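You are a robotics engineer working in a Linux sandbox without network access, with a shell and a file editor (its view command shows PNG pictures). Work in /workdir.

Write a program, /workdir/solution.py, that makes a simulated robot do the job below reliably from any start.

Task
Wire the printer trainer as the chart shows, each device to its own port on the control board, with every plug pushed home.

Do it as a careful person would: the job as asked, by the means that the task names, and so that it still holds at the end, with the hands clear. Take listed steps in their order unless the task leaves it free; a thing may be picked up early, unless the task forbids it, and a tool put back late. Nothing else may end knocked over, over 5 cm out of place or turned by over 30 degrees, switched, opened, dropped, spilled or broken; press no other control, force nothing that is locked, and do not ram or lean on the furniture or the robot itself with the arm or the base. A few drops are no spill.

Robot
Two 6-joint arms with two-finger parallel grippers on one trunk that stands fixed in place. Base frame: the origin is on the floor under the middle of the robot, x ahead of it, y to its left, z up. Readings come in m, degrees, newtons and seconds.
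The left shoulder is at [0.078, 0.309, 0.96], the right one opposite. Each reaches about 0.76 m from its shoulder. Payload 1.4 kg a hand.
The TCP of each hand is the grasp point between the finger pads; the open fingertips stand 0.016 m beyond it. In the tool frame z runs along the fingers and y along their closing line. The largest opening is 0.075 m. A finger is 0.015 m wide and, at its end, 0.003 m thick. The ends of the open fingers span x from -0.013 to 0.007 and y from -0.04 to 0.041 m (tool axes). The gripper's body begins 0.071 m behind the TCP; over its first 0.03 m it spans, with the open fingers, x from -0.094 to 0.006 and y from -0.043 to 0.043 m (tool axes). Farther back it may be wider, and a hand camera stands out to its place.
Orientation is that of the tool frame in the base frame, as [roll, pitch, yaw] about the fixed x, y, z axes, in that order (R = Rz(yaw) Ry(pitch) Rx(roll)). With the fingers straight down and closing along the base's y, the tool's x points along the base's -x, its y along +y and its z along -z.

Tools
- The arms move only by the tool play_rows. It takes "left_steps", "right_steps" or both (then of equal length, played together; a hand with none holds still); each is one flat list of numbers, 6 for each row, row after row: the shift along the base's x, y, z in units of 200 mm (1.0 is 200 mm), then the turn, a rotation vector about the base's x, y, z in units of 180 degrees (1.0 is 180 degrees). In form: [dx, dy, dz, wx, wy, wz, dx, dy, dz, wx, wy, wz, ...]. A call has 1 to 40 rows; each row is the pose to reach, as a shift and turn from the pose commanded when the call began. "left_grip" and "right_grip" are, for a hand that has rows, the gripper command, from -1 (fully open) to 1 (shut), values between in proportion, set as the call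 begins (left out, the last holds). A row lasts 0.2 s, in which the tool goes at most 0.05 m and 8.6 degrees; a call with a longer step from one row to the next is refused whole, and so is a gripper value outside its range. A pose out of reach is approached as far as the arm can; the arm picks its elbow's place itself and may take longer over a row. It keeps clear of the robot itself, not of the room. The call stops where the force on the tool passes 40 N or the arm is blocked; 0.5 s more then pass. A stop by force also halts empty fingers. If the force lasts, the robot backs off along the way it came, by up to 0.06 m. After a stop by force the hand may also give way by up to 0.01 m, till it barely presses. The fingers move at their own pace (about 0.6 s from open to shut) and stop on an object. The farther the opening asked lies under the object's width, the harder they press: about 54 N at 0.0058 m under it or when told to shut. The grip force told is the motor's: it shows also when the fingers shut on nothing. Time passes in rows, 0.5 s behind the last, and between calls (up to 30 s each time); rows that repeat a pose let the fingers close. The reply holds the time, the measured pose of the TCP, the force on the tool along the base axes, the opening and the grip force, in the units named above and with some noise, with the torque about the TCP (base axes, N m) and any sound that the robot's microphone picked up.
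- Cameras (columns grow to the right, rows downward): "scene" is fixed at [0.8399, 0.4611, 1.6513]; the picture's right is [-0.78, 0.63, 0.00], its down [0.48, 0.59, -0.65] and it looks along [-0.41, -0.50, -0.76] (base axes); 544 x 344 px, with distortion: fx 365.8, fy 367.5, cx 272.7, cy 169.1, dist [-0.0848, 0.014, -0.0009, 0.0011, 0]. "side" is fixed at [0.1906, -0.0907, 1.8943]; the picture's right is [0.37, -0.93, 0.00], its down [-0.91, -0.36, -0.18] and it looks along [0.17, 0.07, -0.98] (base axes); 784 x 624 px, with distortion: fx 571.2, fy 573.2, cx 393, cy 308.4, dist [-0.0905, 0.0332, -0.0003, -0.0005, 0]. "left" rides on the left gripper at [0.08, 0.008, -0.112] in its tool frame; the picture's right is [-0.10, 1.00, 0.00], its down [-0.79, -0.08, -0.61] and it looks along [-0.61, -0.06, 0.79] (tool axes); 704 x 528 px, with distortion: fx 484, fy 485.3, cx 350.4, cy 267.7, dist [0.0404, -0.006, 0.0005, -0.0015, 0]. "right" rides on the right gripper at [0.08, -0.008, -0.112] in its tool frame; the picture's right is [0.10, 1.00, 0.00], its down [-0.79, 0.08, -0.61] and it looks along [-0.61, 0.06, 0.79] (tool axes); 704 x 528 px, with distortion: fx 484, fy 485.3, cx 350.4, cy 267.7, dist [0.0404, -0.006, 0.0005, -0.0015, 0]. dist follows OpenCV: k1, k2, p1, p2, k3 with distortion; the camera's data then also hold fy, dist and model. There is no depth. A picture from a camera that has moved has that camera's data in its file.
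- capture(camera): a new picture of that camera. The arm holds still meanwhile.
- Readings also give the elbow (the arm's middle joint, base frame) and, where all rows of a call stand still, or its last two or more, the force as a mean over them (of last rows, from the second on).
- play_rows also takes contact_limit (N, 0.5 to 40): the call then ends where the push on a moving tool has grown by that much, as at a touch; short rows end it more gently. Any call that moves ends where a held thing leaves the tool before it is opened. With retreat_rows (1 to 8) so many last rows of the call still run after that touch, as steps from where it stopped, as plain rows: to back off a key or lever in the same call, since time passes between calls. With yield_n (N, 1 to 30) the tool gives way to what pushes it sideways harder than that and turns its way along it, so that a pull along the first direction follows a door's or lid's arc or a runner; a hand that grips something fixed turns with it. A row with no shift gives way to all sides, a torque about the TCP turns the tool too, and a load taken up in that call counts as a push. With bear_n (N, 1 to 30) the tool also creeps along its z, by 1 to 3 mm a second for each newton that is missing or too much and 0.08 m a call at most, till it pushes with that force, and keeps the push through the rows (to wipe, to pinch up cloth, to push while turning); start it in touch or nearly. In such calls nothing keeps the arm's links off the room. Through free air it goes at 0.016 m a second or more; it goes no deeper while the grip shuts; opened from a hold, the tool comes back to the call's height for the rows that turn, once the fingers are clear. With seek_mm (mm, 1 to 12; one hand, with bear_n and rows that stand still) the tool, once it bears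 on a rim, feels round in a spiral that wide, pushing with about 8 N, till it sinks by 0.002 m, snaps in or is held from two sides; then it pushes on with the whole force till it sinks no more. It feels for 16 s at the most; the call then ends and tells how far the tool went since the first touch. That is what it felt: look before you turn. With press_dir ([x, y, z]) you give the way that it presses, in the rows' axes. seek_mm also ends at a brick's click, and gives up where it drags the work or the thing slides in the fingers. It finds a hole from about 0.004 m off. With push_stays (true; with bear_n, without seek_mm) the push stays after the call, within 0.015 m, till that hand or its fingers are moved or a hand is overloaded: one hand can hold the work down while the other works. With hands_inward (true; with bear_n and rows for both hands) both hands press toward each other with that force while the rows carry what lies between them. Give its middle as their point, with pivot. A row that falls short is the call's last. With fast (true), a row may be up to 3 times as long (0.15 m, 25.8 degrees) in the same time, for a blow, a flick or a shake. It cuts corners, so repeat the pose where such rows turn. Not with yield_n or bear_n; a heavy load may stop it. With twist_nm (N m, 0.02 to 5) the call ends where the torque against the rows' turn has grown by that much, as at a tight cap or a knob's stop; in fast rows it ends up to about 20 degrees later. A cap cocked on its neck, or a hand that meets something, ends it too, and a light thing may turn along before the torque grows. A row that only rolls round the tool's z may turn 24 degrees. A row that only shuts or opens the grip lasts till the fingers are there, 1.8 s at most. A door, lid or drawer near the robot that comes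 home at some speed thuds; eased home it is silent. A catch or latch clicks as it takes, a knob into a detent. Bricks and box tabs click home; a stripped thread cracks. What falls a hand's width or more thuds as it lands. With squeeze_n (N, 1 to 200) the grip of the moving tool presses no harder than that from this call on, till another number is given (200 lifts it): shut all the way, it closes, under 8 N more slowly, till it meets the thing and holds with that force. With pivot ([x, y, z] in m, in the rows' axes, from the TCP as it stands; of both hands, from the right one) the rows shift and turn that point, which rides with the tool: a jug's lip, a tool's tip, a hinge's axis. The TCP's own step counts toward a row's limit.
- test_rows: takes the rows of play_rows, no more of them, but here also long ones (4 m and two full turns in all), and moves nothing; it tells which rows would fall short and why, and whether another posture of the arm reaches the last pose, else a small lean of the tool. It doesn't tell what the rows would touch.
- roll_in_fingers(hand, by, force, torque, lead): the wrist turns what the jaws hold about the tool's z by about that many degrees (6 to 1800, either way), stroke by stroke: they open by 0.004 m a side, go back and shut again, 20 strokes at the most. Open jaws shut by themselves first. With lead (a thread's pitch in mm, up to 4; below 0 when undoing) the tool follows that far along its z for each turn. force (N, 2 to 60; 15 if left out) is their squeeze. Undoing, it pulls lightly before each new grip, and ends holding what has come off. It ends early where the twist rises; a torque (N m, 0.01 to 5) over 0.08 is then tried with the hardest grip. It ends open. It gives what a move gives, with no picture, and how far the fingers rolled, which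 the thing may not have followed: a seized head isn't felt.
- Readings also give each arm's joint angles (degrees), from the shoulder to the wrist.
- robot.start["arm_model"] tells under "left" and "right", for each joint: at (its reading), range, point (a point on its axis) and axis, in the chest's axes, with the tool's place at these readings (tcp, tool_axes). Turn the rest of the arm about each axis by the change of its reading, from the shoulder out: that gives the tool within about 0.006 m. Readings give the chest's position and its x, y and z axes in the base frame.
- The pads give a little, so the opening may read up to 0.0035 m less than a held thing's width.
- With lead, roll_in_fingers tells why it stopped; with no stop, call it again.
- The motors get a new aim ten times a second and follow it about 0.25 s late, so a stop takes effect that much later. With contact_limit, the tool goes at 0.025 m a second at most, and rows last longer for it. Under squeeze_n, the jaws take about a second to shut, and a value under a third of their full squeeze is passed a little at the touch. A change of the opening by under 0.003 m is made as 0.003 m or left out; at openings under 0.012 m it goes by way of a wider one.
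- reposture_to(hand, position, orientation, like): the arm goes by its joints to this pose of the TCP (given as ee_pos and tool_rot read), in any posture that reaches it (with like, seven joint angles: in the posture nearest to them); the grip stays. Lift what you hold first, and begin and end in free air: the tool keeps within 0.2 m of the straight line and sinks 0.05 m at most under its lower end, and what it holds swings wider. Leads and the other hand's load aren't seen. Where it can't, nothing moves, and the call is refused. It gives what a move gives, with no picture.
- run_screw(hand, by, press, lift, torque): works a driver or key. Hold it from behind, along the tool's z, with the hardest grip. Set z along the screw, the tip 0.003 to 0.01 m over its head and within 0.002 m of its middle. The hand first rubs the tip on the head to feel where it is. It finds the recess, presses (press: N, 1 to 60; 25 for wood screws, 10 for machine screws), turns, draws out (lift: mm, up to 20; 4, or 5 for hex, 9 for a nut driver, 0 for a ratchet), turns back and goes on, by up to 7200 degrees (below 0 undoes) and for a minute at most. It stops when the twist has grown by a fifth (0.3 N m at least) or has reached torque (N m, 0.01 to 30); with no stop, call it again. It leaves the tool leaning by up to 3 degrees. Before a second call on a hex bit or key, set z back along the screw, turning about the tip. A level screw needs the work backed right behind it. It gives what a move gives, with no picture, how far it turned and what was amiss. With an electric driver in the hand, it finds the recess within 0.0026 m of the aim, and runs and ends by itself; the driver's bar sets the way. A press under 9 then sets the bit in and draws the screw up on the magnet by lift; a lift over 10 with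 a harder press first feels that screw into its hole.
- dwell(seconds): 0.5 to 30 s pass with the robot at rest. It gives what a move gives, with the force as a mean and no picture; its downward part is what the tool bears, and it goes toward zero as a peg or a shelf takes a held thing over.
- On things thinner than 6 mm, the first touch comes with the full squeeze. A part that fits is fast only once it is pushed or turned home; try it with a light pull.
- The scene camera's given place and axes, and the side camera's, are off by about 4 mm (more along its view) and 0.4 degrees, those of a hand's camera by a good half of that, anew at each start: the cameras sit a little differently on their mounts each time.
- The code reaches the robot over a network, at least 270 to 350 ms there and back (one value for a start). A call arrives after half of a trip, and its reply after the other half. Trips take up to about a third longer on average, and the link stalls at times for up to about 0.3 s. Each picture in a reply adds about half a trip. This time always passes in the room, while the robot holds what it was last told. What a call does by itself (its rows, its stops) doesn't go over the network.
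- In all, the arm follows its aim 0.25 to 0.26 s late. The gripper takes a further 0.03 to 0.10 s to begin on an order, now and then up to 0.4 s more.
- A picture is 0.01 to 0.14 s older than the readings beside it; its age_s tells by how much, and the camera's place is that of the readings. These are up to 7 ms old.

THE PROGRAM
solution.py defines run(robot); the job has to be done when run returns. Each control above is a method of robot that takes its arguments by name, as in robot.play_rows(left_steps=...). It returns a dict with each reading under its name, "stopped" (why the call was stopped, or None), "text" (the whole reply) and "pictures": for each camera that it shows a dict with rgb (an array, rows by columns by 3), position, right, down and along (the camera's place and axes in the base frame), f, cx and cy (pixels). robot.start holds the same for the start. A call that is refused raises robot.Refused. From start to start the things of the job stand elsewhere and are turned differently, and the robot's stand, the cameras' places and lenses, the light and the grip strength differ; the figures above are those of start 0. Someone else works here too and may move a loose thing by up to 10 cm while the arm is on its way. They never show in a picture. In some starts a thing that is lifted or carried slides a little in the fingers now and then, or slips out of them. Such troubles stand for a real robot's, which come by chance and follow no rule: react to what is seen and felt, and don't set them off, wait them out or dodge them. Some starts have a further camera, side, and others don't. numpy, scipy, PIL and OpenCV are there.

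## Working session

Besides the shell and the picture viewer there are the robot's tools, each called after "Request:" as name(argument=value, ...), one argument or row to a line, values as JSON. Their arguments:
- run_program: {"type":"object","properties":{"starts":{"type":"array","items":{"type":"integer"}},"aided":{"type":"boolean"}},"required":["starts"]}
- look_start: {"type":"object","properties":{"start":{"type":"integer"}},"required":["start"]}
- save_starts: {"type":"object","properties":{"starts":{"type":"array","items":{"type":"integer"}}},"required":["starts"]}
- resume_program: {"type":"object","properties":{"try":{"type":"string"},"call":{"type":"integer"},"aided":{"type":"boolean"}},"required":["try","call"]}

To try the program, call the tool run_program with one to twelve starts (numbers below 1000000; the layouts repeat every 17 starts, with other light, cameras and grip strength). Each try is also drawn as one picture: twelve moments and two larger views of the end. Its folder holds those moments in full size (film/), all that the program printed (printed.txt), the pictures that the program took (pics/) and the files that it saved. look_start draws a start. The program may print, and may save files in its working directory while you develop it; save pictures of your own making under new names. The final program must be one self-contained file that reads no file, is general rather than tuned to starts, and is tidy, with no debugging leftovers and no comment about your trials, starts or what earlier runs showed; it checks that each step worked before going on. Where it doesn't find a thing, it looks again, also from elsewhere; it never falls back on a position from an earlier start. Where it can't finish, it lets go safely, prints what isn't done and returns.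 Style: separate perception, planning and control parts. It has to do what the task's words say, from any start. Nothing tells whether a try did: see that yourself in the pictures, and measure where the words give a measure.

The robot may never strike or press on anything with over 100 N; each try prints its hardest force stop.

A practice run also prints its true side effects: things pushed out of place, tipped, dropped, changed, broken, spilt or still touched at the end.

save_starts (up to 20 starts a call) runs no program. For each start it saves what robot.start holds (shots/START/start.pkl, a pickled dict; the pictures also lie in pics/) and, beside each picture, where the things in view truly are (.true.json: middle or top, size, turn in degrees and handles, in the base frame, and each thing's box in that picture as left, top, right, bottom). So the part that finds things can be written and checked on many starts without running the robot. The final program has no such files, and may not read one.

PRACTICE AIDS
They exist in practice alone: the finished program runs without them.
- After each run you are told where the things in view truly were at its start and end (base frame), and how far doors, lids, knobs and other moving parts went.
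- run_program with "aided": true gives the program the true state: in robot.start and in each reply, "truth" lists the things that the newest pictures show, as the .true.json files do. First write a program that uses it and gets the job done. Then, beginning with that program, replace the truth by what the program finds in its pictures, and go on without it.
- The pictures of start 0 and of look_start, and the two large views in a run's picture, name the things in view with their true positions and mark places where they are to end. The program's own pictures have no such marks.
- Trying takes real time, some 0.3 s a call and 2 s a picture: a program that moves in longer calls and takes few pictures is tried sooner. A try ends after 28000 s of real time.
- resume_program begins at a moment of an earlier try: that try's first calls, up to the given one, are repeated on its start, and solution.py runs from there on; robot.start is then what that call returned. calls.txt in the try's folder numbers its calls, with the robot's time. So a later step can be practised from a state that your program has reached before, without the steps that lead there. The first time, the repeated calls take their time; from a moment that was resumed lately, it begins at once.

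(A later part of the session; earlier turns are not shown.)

View /workdir/pics/s90.png

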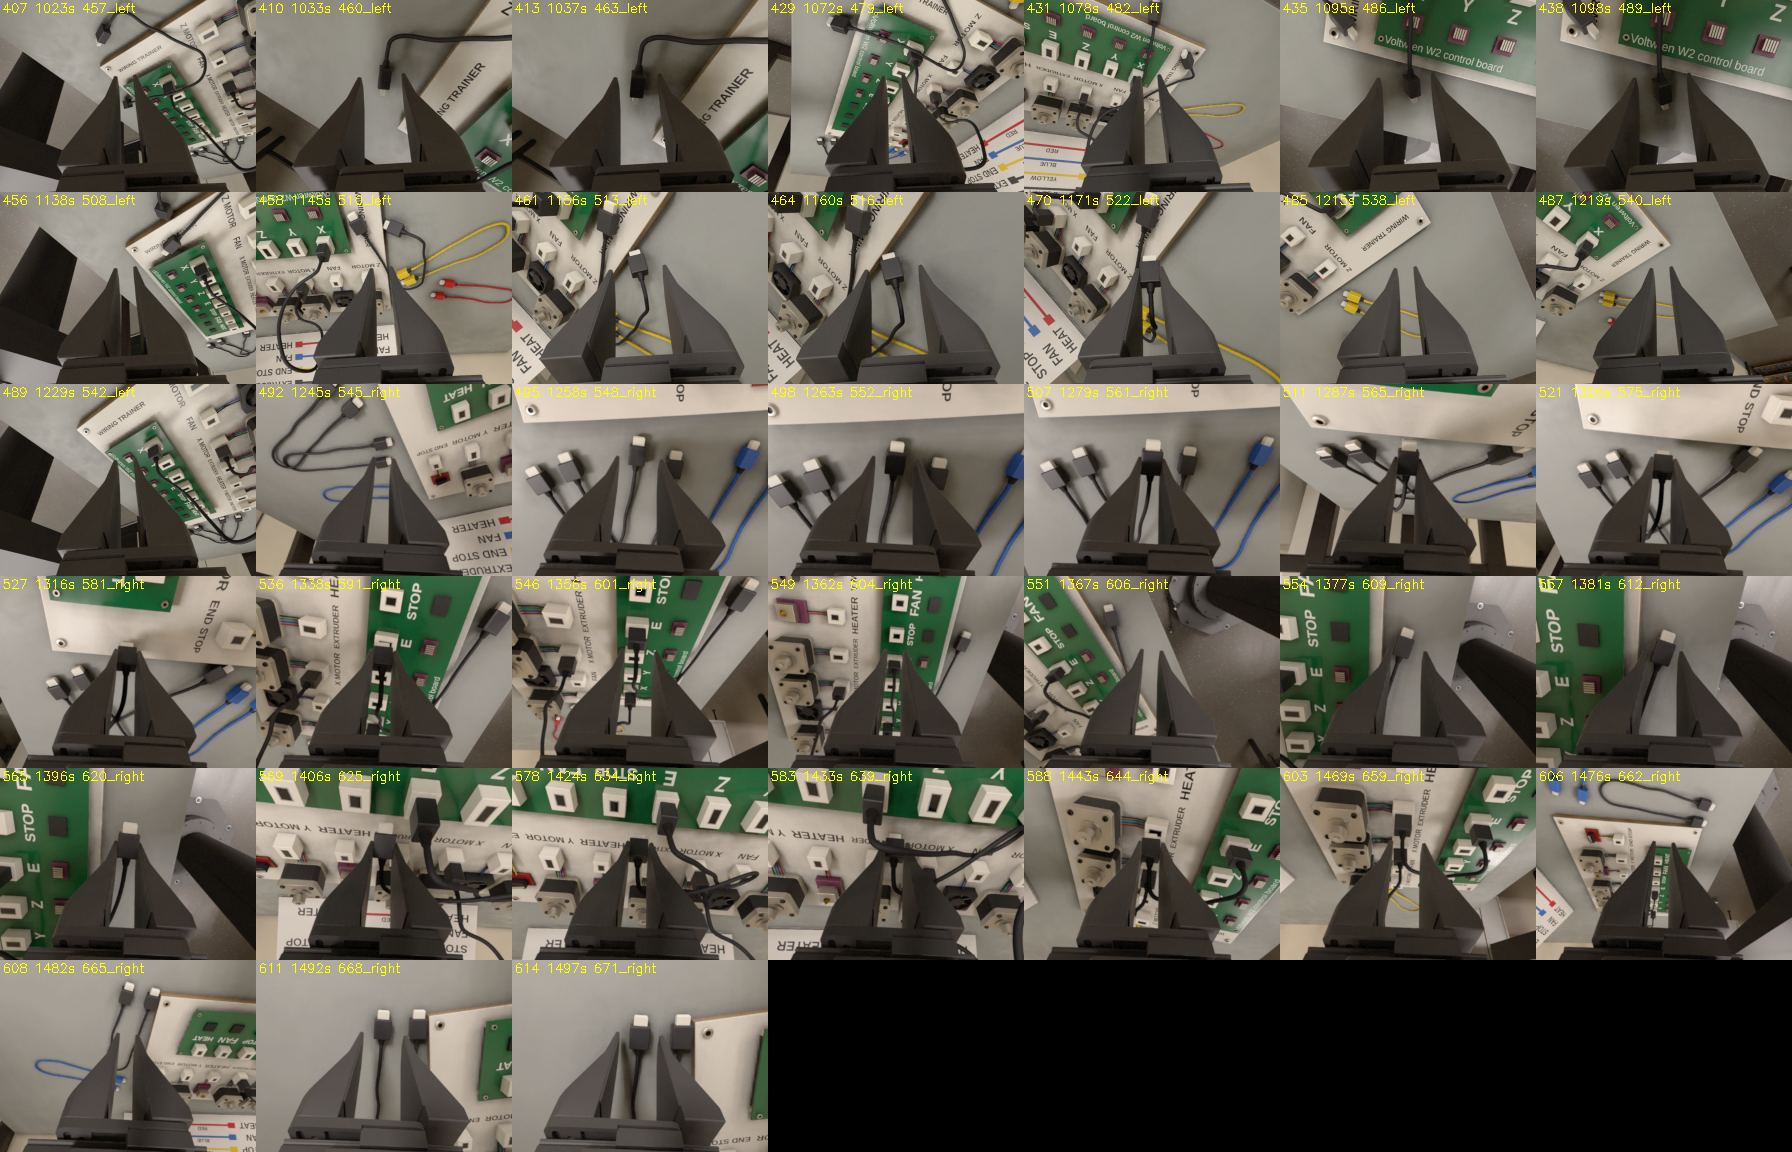

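View /workdir/pics/s84.png

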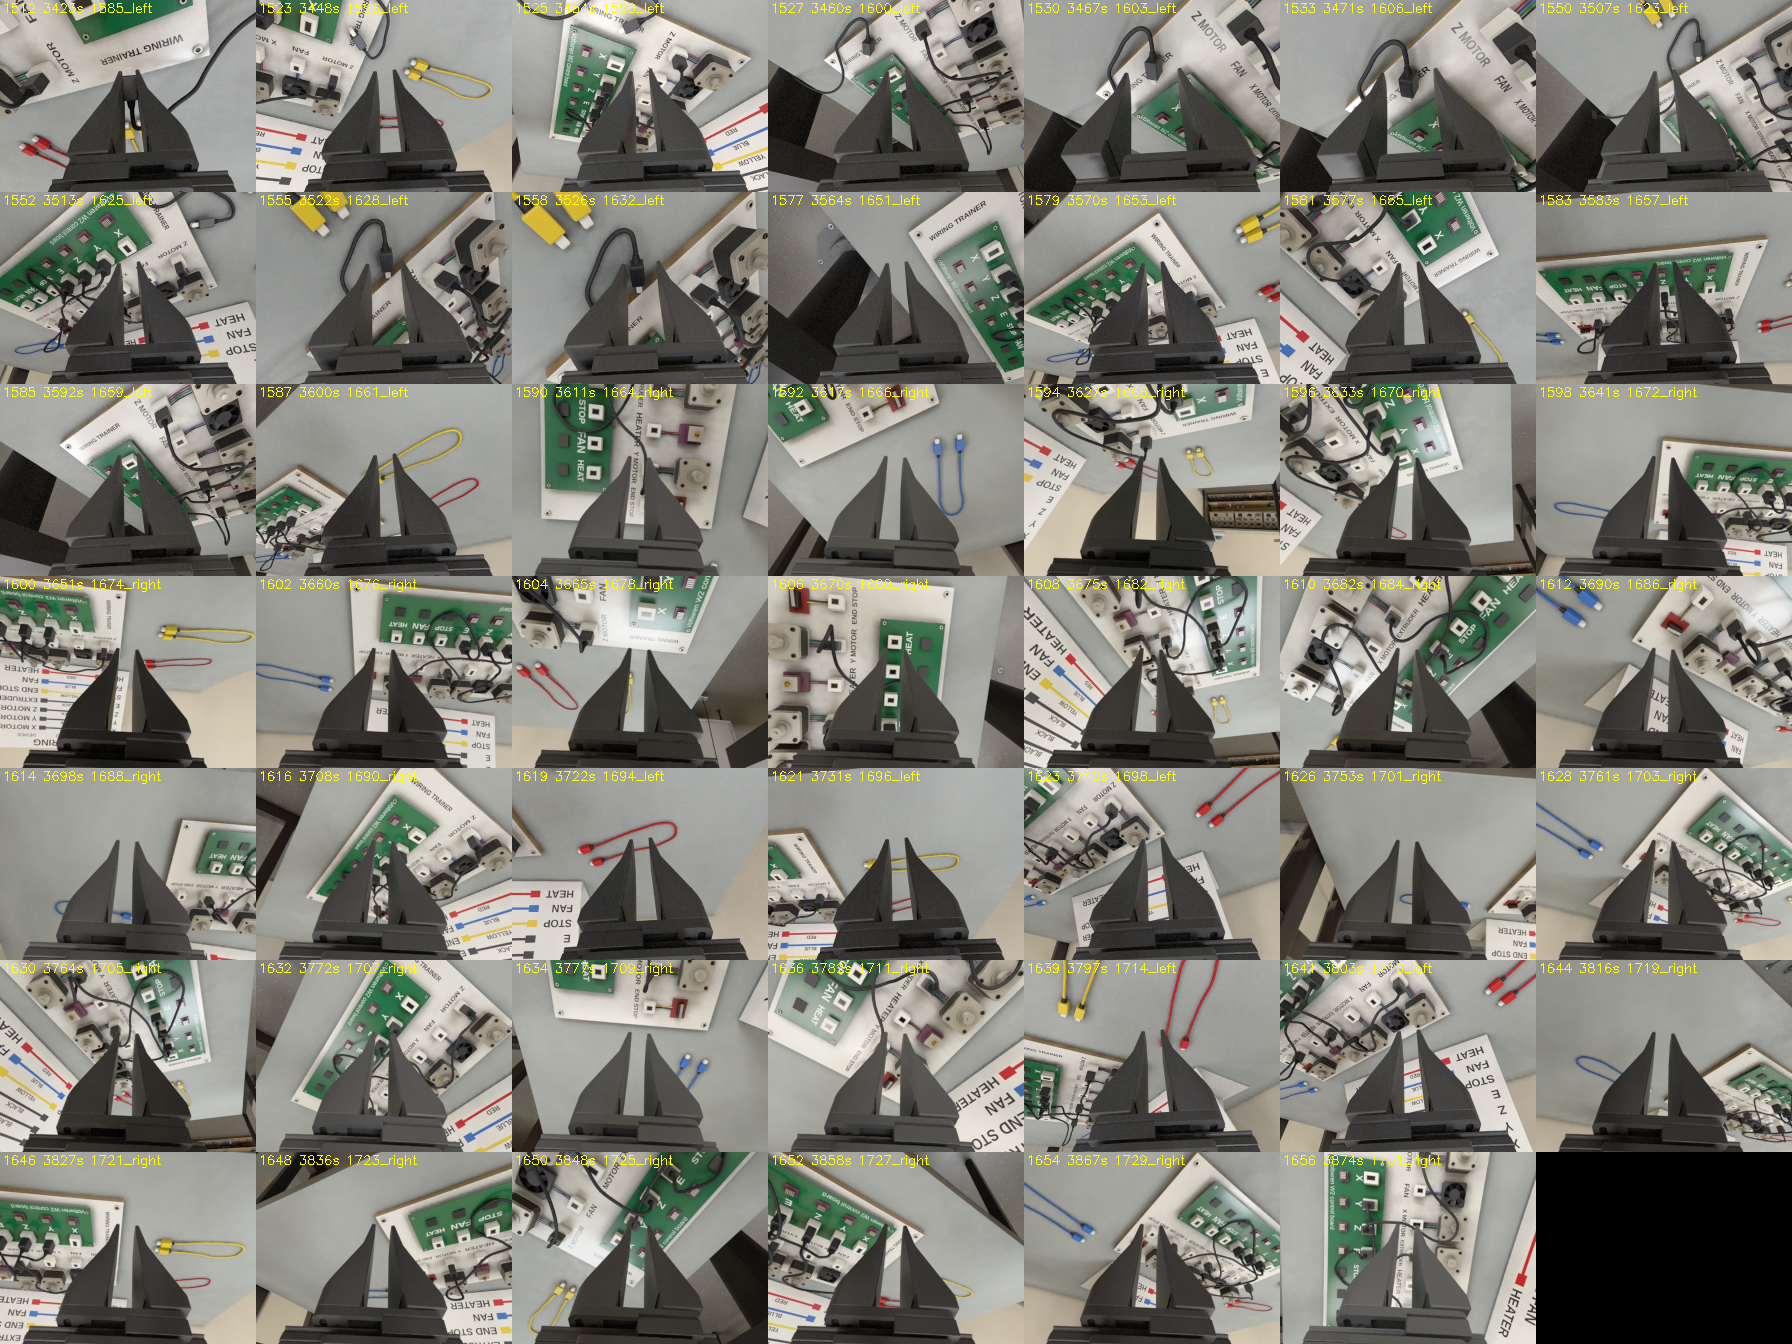

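```bash
cd /workdir; nproc; for s in 80 81 82 83 85 86 87 89; do d=runs/041_start$s; f=$(ls -tr $d/pics/*.png | head -1); l=$(ls -tr $d/pics/*.png | tail -1); echo $s $(tail -1 $d/calls.txt) pics $(ls $d/pics/*.png | wc -l) real $(( $(stat -c %Y $l) - $(stat -c %Y $f) )) retries $(grep -c Trying $d/printed.txt); done; cat dev/mk3.sh; cat dev/ed.py; sed -n 27,58p src/e_planning.py; sed -n 470,486p runs/041_start90/calls.txt | tr '\n' ';'; echo; sed -n 1558,1577p runs/041_start84/calls.txt | tr '\n' ';'; ls dev | tr '\n' ' '; sed -n 173,184p src/e_planning.py; sed -n '/^def hand_turn(/,/^$/p' src/*.py; sed -n '/^def within(/,/^$/p' src/*.py; sed -n '/^class Hold/,/^class \|^# ==/p' src/*.py | head -70
```

```text
2
80 1604 3754.8 s play_rows pics 297 real 0 retries 7
81 1652 3687.4 s play_rows pics 298 real 0 retries 10
82 1992 4365.6 s play_rows pics 353 real 0 retries 9
83 1535 3461.7 s play_rows pics 283 real 0 retries 7
85 1837 4157.9 s play_rows pics 333 real 0 retries 13
86 1360 2997.4 s play_rows pics 249 real 0 retries 7
87 1672 3812.5 s play_rows pics 318 real 0 retries 10
89 1227 2671.1 s play_rows pics 224 real 0 retries 3
cd /workdir; cat src/*.py dev/dbg.py dev/hook.py > solution.py; for a in "$@"; do echo "$a" >> solution.py; done; python3 -c "exec(open('solution.py').read())"
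def edit(path,*pairs):
    path='/workdir/'+path; s=open(path).read()
    for a,b in zip(pairs[::2],pairs[1::2]):
        if isinstance(a,tuple):
            i=s.index(a[0]); j=s.index(a[1],i+1) if a[1] else len(s); s=s[:i]+b+s[j:]
        else:
            assert s.count(a)==1,(path,s.count(a),a); s=s.replace(a,b)
    open(path,'w').write(s)
class Room:
    """Where one arm can go."""

    def __init__(self, calibration, relief, spare=4 * DEG):
        self.calibration, self.relief = calibration, relief
        self.spare = spare  # of each joint's travel

    def clearance(self, tools, gap):
        """How far the hand could sink from these poses."""
        bulk = carry(tools, HAND_BULK)
        heights = [self.relief.clearance(carry(tools, finger_points(gap, FINGERTIPS, 4)), 2 * MM).min(-1),
                   self.relief.clearance(carry(tools, finger_points(gap, FINGER_SHANKS, 6)), 4 * MM).min(-1) - 2 * MM,
                   self.relief.clearance(bulk, 12 * MM).min(-1) - 10 * MM]
        return np.where(bulk[..., 1].min(-1) > PARTITION, np.min(heights, 0), -1)

    def arm_clear(self, q):
        """Whether the arm's links are clear of the room, and its hand of the robot's stand and shoulder."""
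        kinematics = self.calibration.kinematics
        skeleton = kinematics.skeleton(q)
        hand = carry(kinematics.forward(q), np.r_[HAND_BULK, finger_points(45 * MM, FINGERTIPS[:1], 2)])
        joints = carry(inv(self.calibration.place()), skeleton[..., 1:, :])
        return (((joints[..., 1] > PARTITION + 0.04) & (self.relief.clearance(joints, 0.05) > 0.05)).all(-1)
                & (norm(np.maximum(hand[..., ::2] - STAND, 0), axis=-1).min(-1) > 0.045)
                & (norm(hand - skeleton[..., :1, :], axis=-1).min(-1) > 0.06))

    def strain(self, tools):
        """Cost of tool poses: it grows toward the joints' limits, and is infinite out of reach."""
        q = self.calibration.posture(tools, margin=self.spare)
        reached, q = ~np.isnan(q[..., 0]), np.nan_to_num(q)
        low, high = self.calibration.kinematics.limits
        spare = np.minimum(np.minimum(q - low, high - q).min(-1), (q[..., 2] - 20 * DEG) / 2)
        return np.where(reached & self.arm_clear(q), 1.5 * ramp(spare, 16 * DEG, 3 * DEG) ** 2, np.inf)
470 1171.1 s capture;471 1177.7 s play_rows;472 1183.4 s play_rows;473 1186.0 s play_rows;474 1187.3 s play_rows;475 1196.2 s play_rows;476 1198.6 s play_rows;477 1199.7 s play_rows;478 1201.7 s play_rows;479 1203.4 s play_rows;480 1206.2 s play_rows;481 1207.9 s play_rows;482 1209.6 s play_rows;483 1213.3 s play_rows;484 1214.8 s play_rows;485 1215.2 s capture;486 1218.9 s play_rows;
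1558 3525.6 s capture;1559 3527.8 s play_rows;1560 3529.6 s play_rows;1561 3531.4 s play_rows;1562 3533.2 s play_rows;1563 3535.1 s play_rows;1564 3536.1 s play_rows;1565 3539.1 s play_rows;1566 3541.3 s play_rows;1567 3546.2 s play_rows;1568 3548.6 s play_rows;1569 3549.6 s play_rows;1570 3551.6 s play_rows;1571 3553.2 s play_rows;1572 3555.8 s play_rows;1573 3557.2 s play_rows;1574 3558.9 s play_rows;1575 3562.3 s play_rows;1576 3563.7 s play_rows;1577 3564.0 s capture;base.py bot2.py cam.py cat.py crop.py dbg.py dz.py e1.py e10.py e11.py e12.py e13.py e2.py e3.py e4.py e5.py e6.py e60.py e7.py e8.py e9.py ed.py en.py en2.py hc.py hook.py ins.py ins2.py ins3.py kin.py lg.sh lo.py load.py mk.sh mk2.sh mk3.sh mkhold.py mkx.sh mont.py piv.py piv2.py prof.py rig.py rl.py s.sh sheet41.py sk.py st.py sum.py t1.py t10.py t11.py t12.py t13.py t14.py t15.py t16.py t17.py t18.py t19.py t2.py t20.py t21.py t22.py t23.py t24.py t25.py t26.py t27.py t28.py t29.py t3.py t30.py t31.py t32.py t33.py t34.py t35.py t36.py t37.py t38.py t4.py t40.py t41.py t42.py t43.py t44.py t45.py t46.py t47.py t5.py t50.py t51.py t52.py t53.py t54.py t55.py t56.py t57.py t58.py t59.py t6.py t7.py t8.py t9.py t_body.py t_body2.py t_reg.py track.py trainers.pkl util.py why.py x1.py x2.py x_body.py x_common.py SEATING_COSTS = np.array([0.3, 0, 0.5, 1.5])


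def pinched(colour, angle, sideways, bend=0):
    """A hold as it is aimed for."""
    return Hold(colour, PINCH + 4.5 * MM * about(1, angle)[:, 2], angle, sideways, bend=bend * (not sideways))


def bends_away(hold, tools):
    """Whether the held plug's lead bends away from the robot; its free end then does not stay on the bare table."""
    return hold.bend * tools[..., 0, 1] > 0

def hand_turn(heading, lean, roll=0.0):
    """Tool axes with the camera looking toward the heading; a positive lean raises the camera's side."""
    return about(2, heading) @ about(0, roll) @ FINGERS_DOWN @ about(1, lean)

def within(points, box, margin=0.0):
    """Whether points are over a box, at least the margin from its sides."""
    return ((points[..., :2] > box[0, :2] + margin) & (points[..., :2] < box[1, :2] - margin)).all(-1)

class Hold:
    """A plug in the fingers: the middle of its body in the tool frame, and its angle from the fingers.

    The angle is positive with the nose toward the camera's side.
    """
    colour: str
    middle: np.ndarray
    angle: float
    sideways: bool = False  # held by its wide faces
    gauged: bool = False  # its distance from the camera is known well
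    bend: float = 0.0  # the side of the tool's y on which its lead bends back, where that matters

    def middles(self, steps):
        return SWIVEL + about(1, steps[..., 3]) @ (self.middle - SWIVEL) + steps[..., :3]

    def frame(self, steps=np.zeros(4)):
        """The plug's pose in the tool frame, after it has slid by steps[:3] and swivelled by steps[3]."""
        turn = about(1, self.angle + steps[..., 3]) @ about(2, self.sideways * np.pi / 2)
        return pose(self.middles(steps), turn) @ pose([0, 0, BODY_LENGTH / 2])

    def moved(self, step):
        return replace(self, middle=self.middles(step), angle=self.angle + step[3], gauged=False)

    def turned(self, angle):
        return self.moved(np.array([0, 0, 0, angle - self.angle]))

    def tip(self):
        return carry(self.frame(), [[0, 0, NOSE_LENGTH]])[0]

    def lip(self, angle):
        """The middle of the nose's last edge on the camera's side, with the plug swivelled to these angles."""
        corner = np.array([nose_box(self.colour)[1, int(self.sideways)], 0, BODY_LENGTH / 2 + NOSE_LENGTH])
        return self.middles(np.multiply.outer(angle - self.angle, [0, 0, 0, 1])) + about(1, angle) @ corner

    def width(self):
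        return PLUG_THICKNESS if self.sideways else plug_width(self.colour)


class Scene:
```

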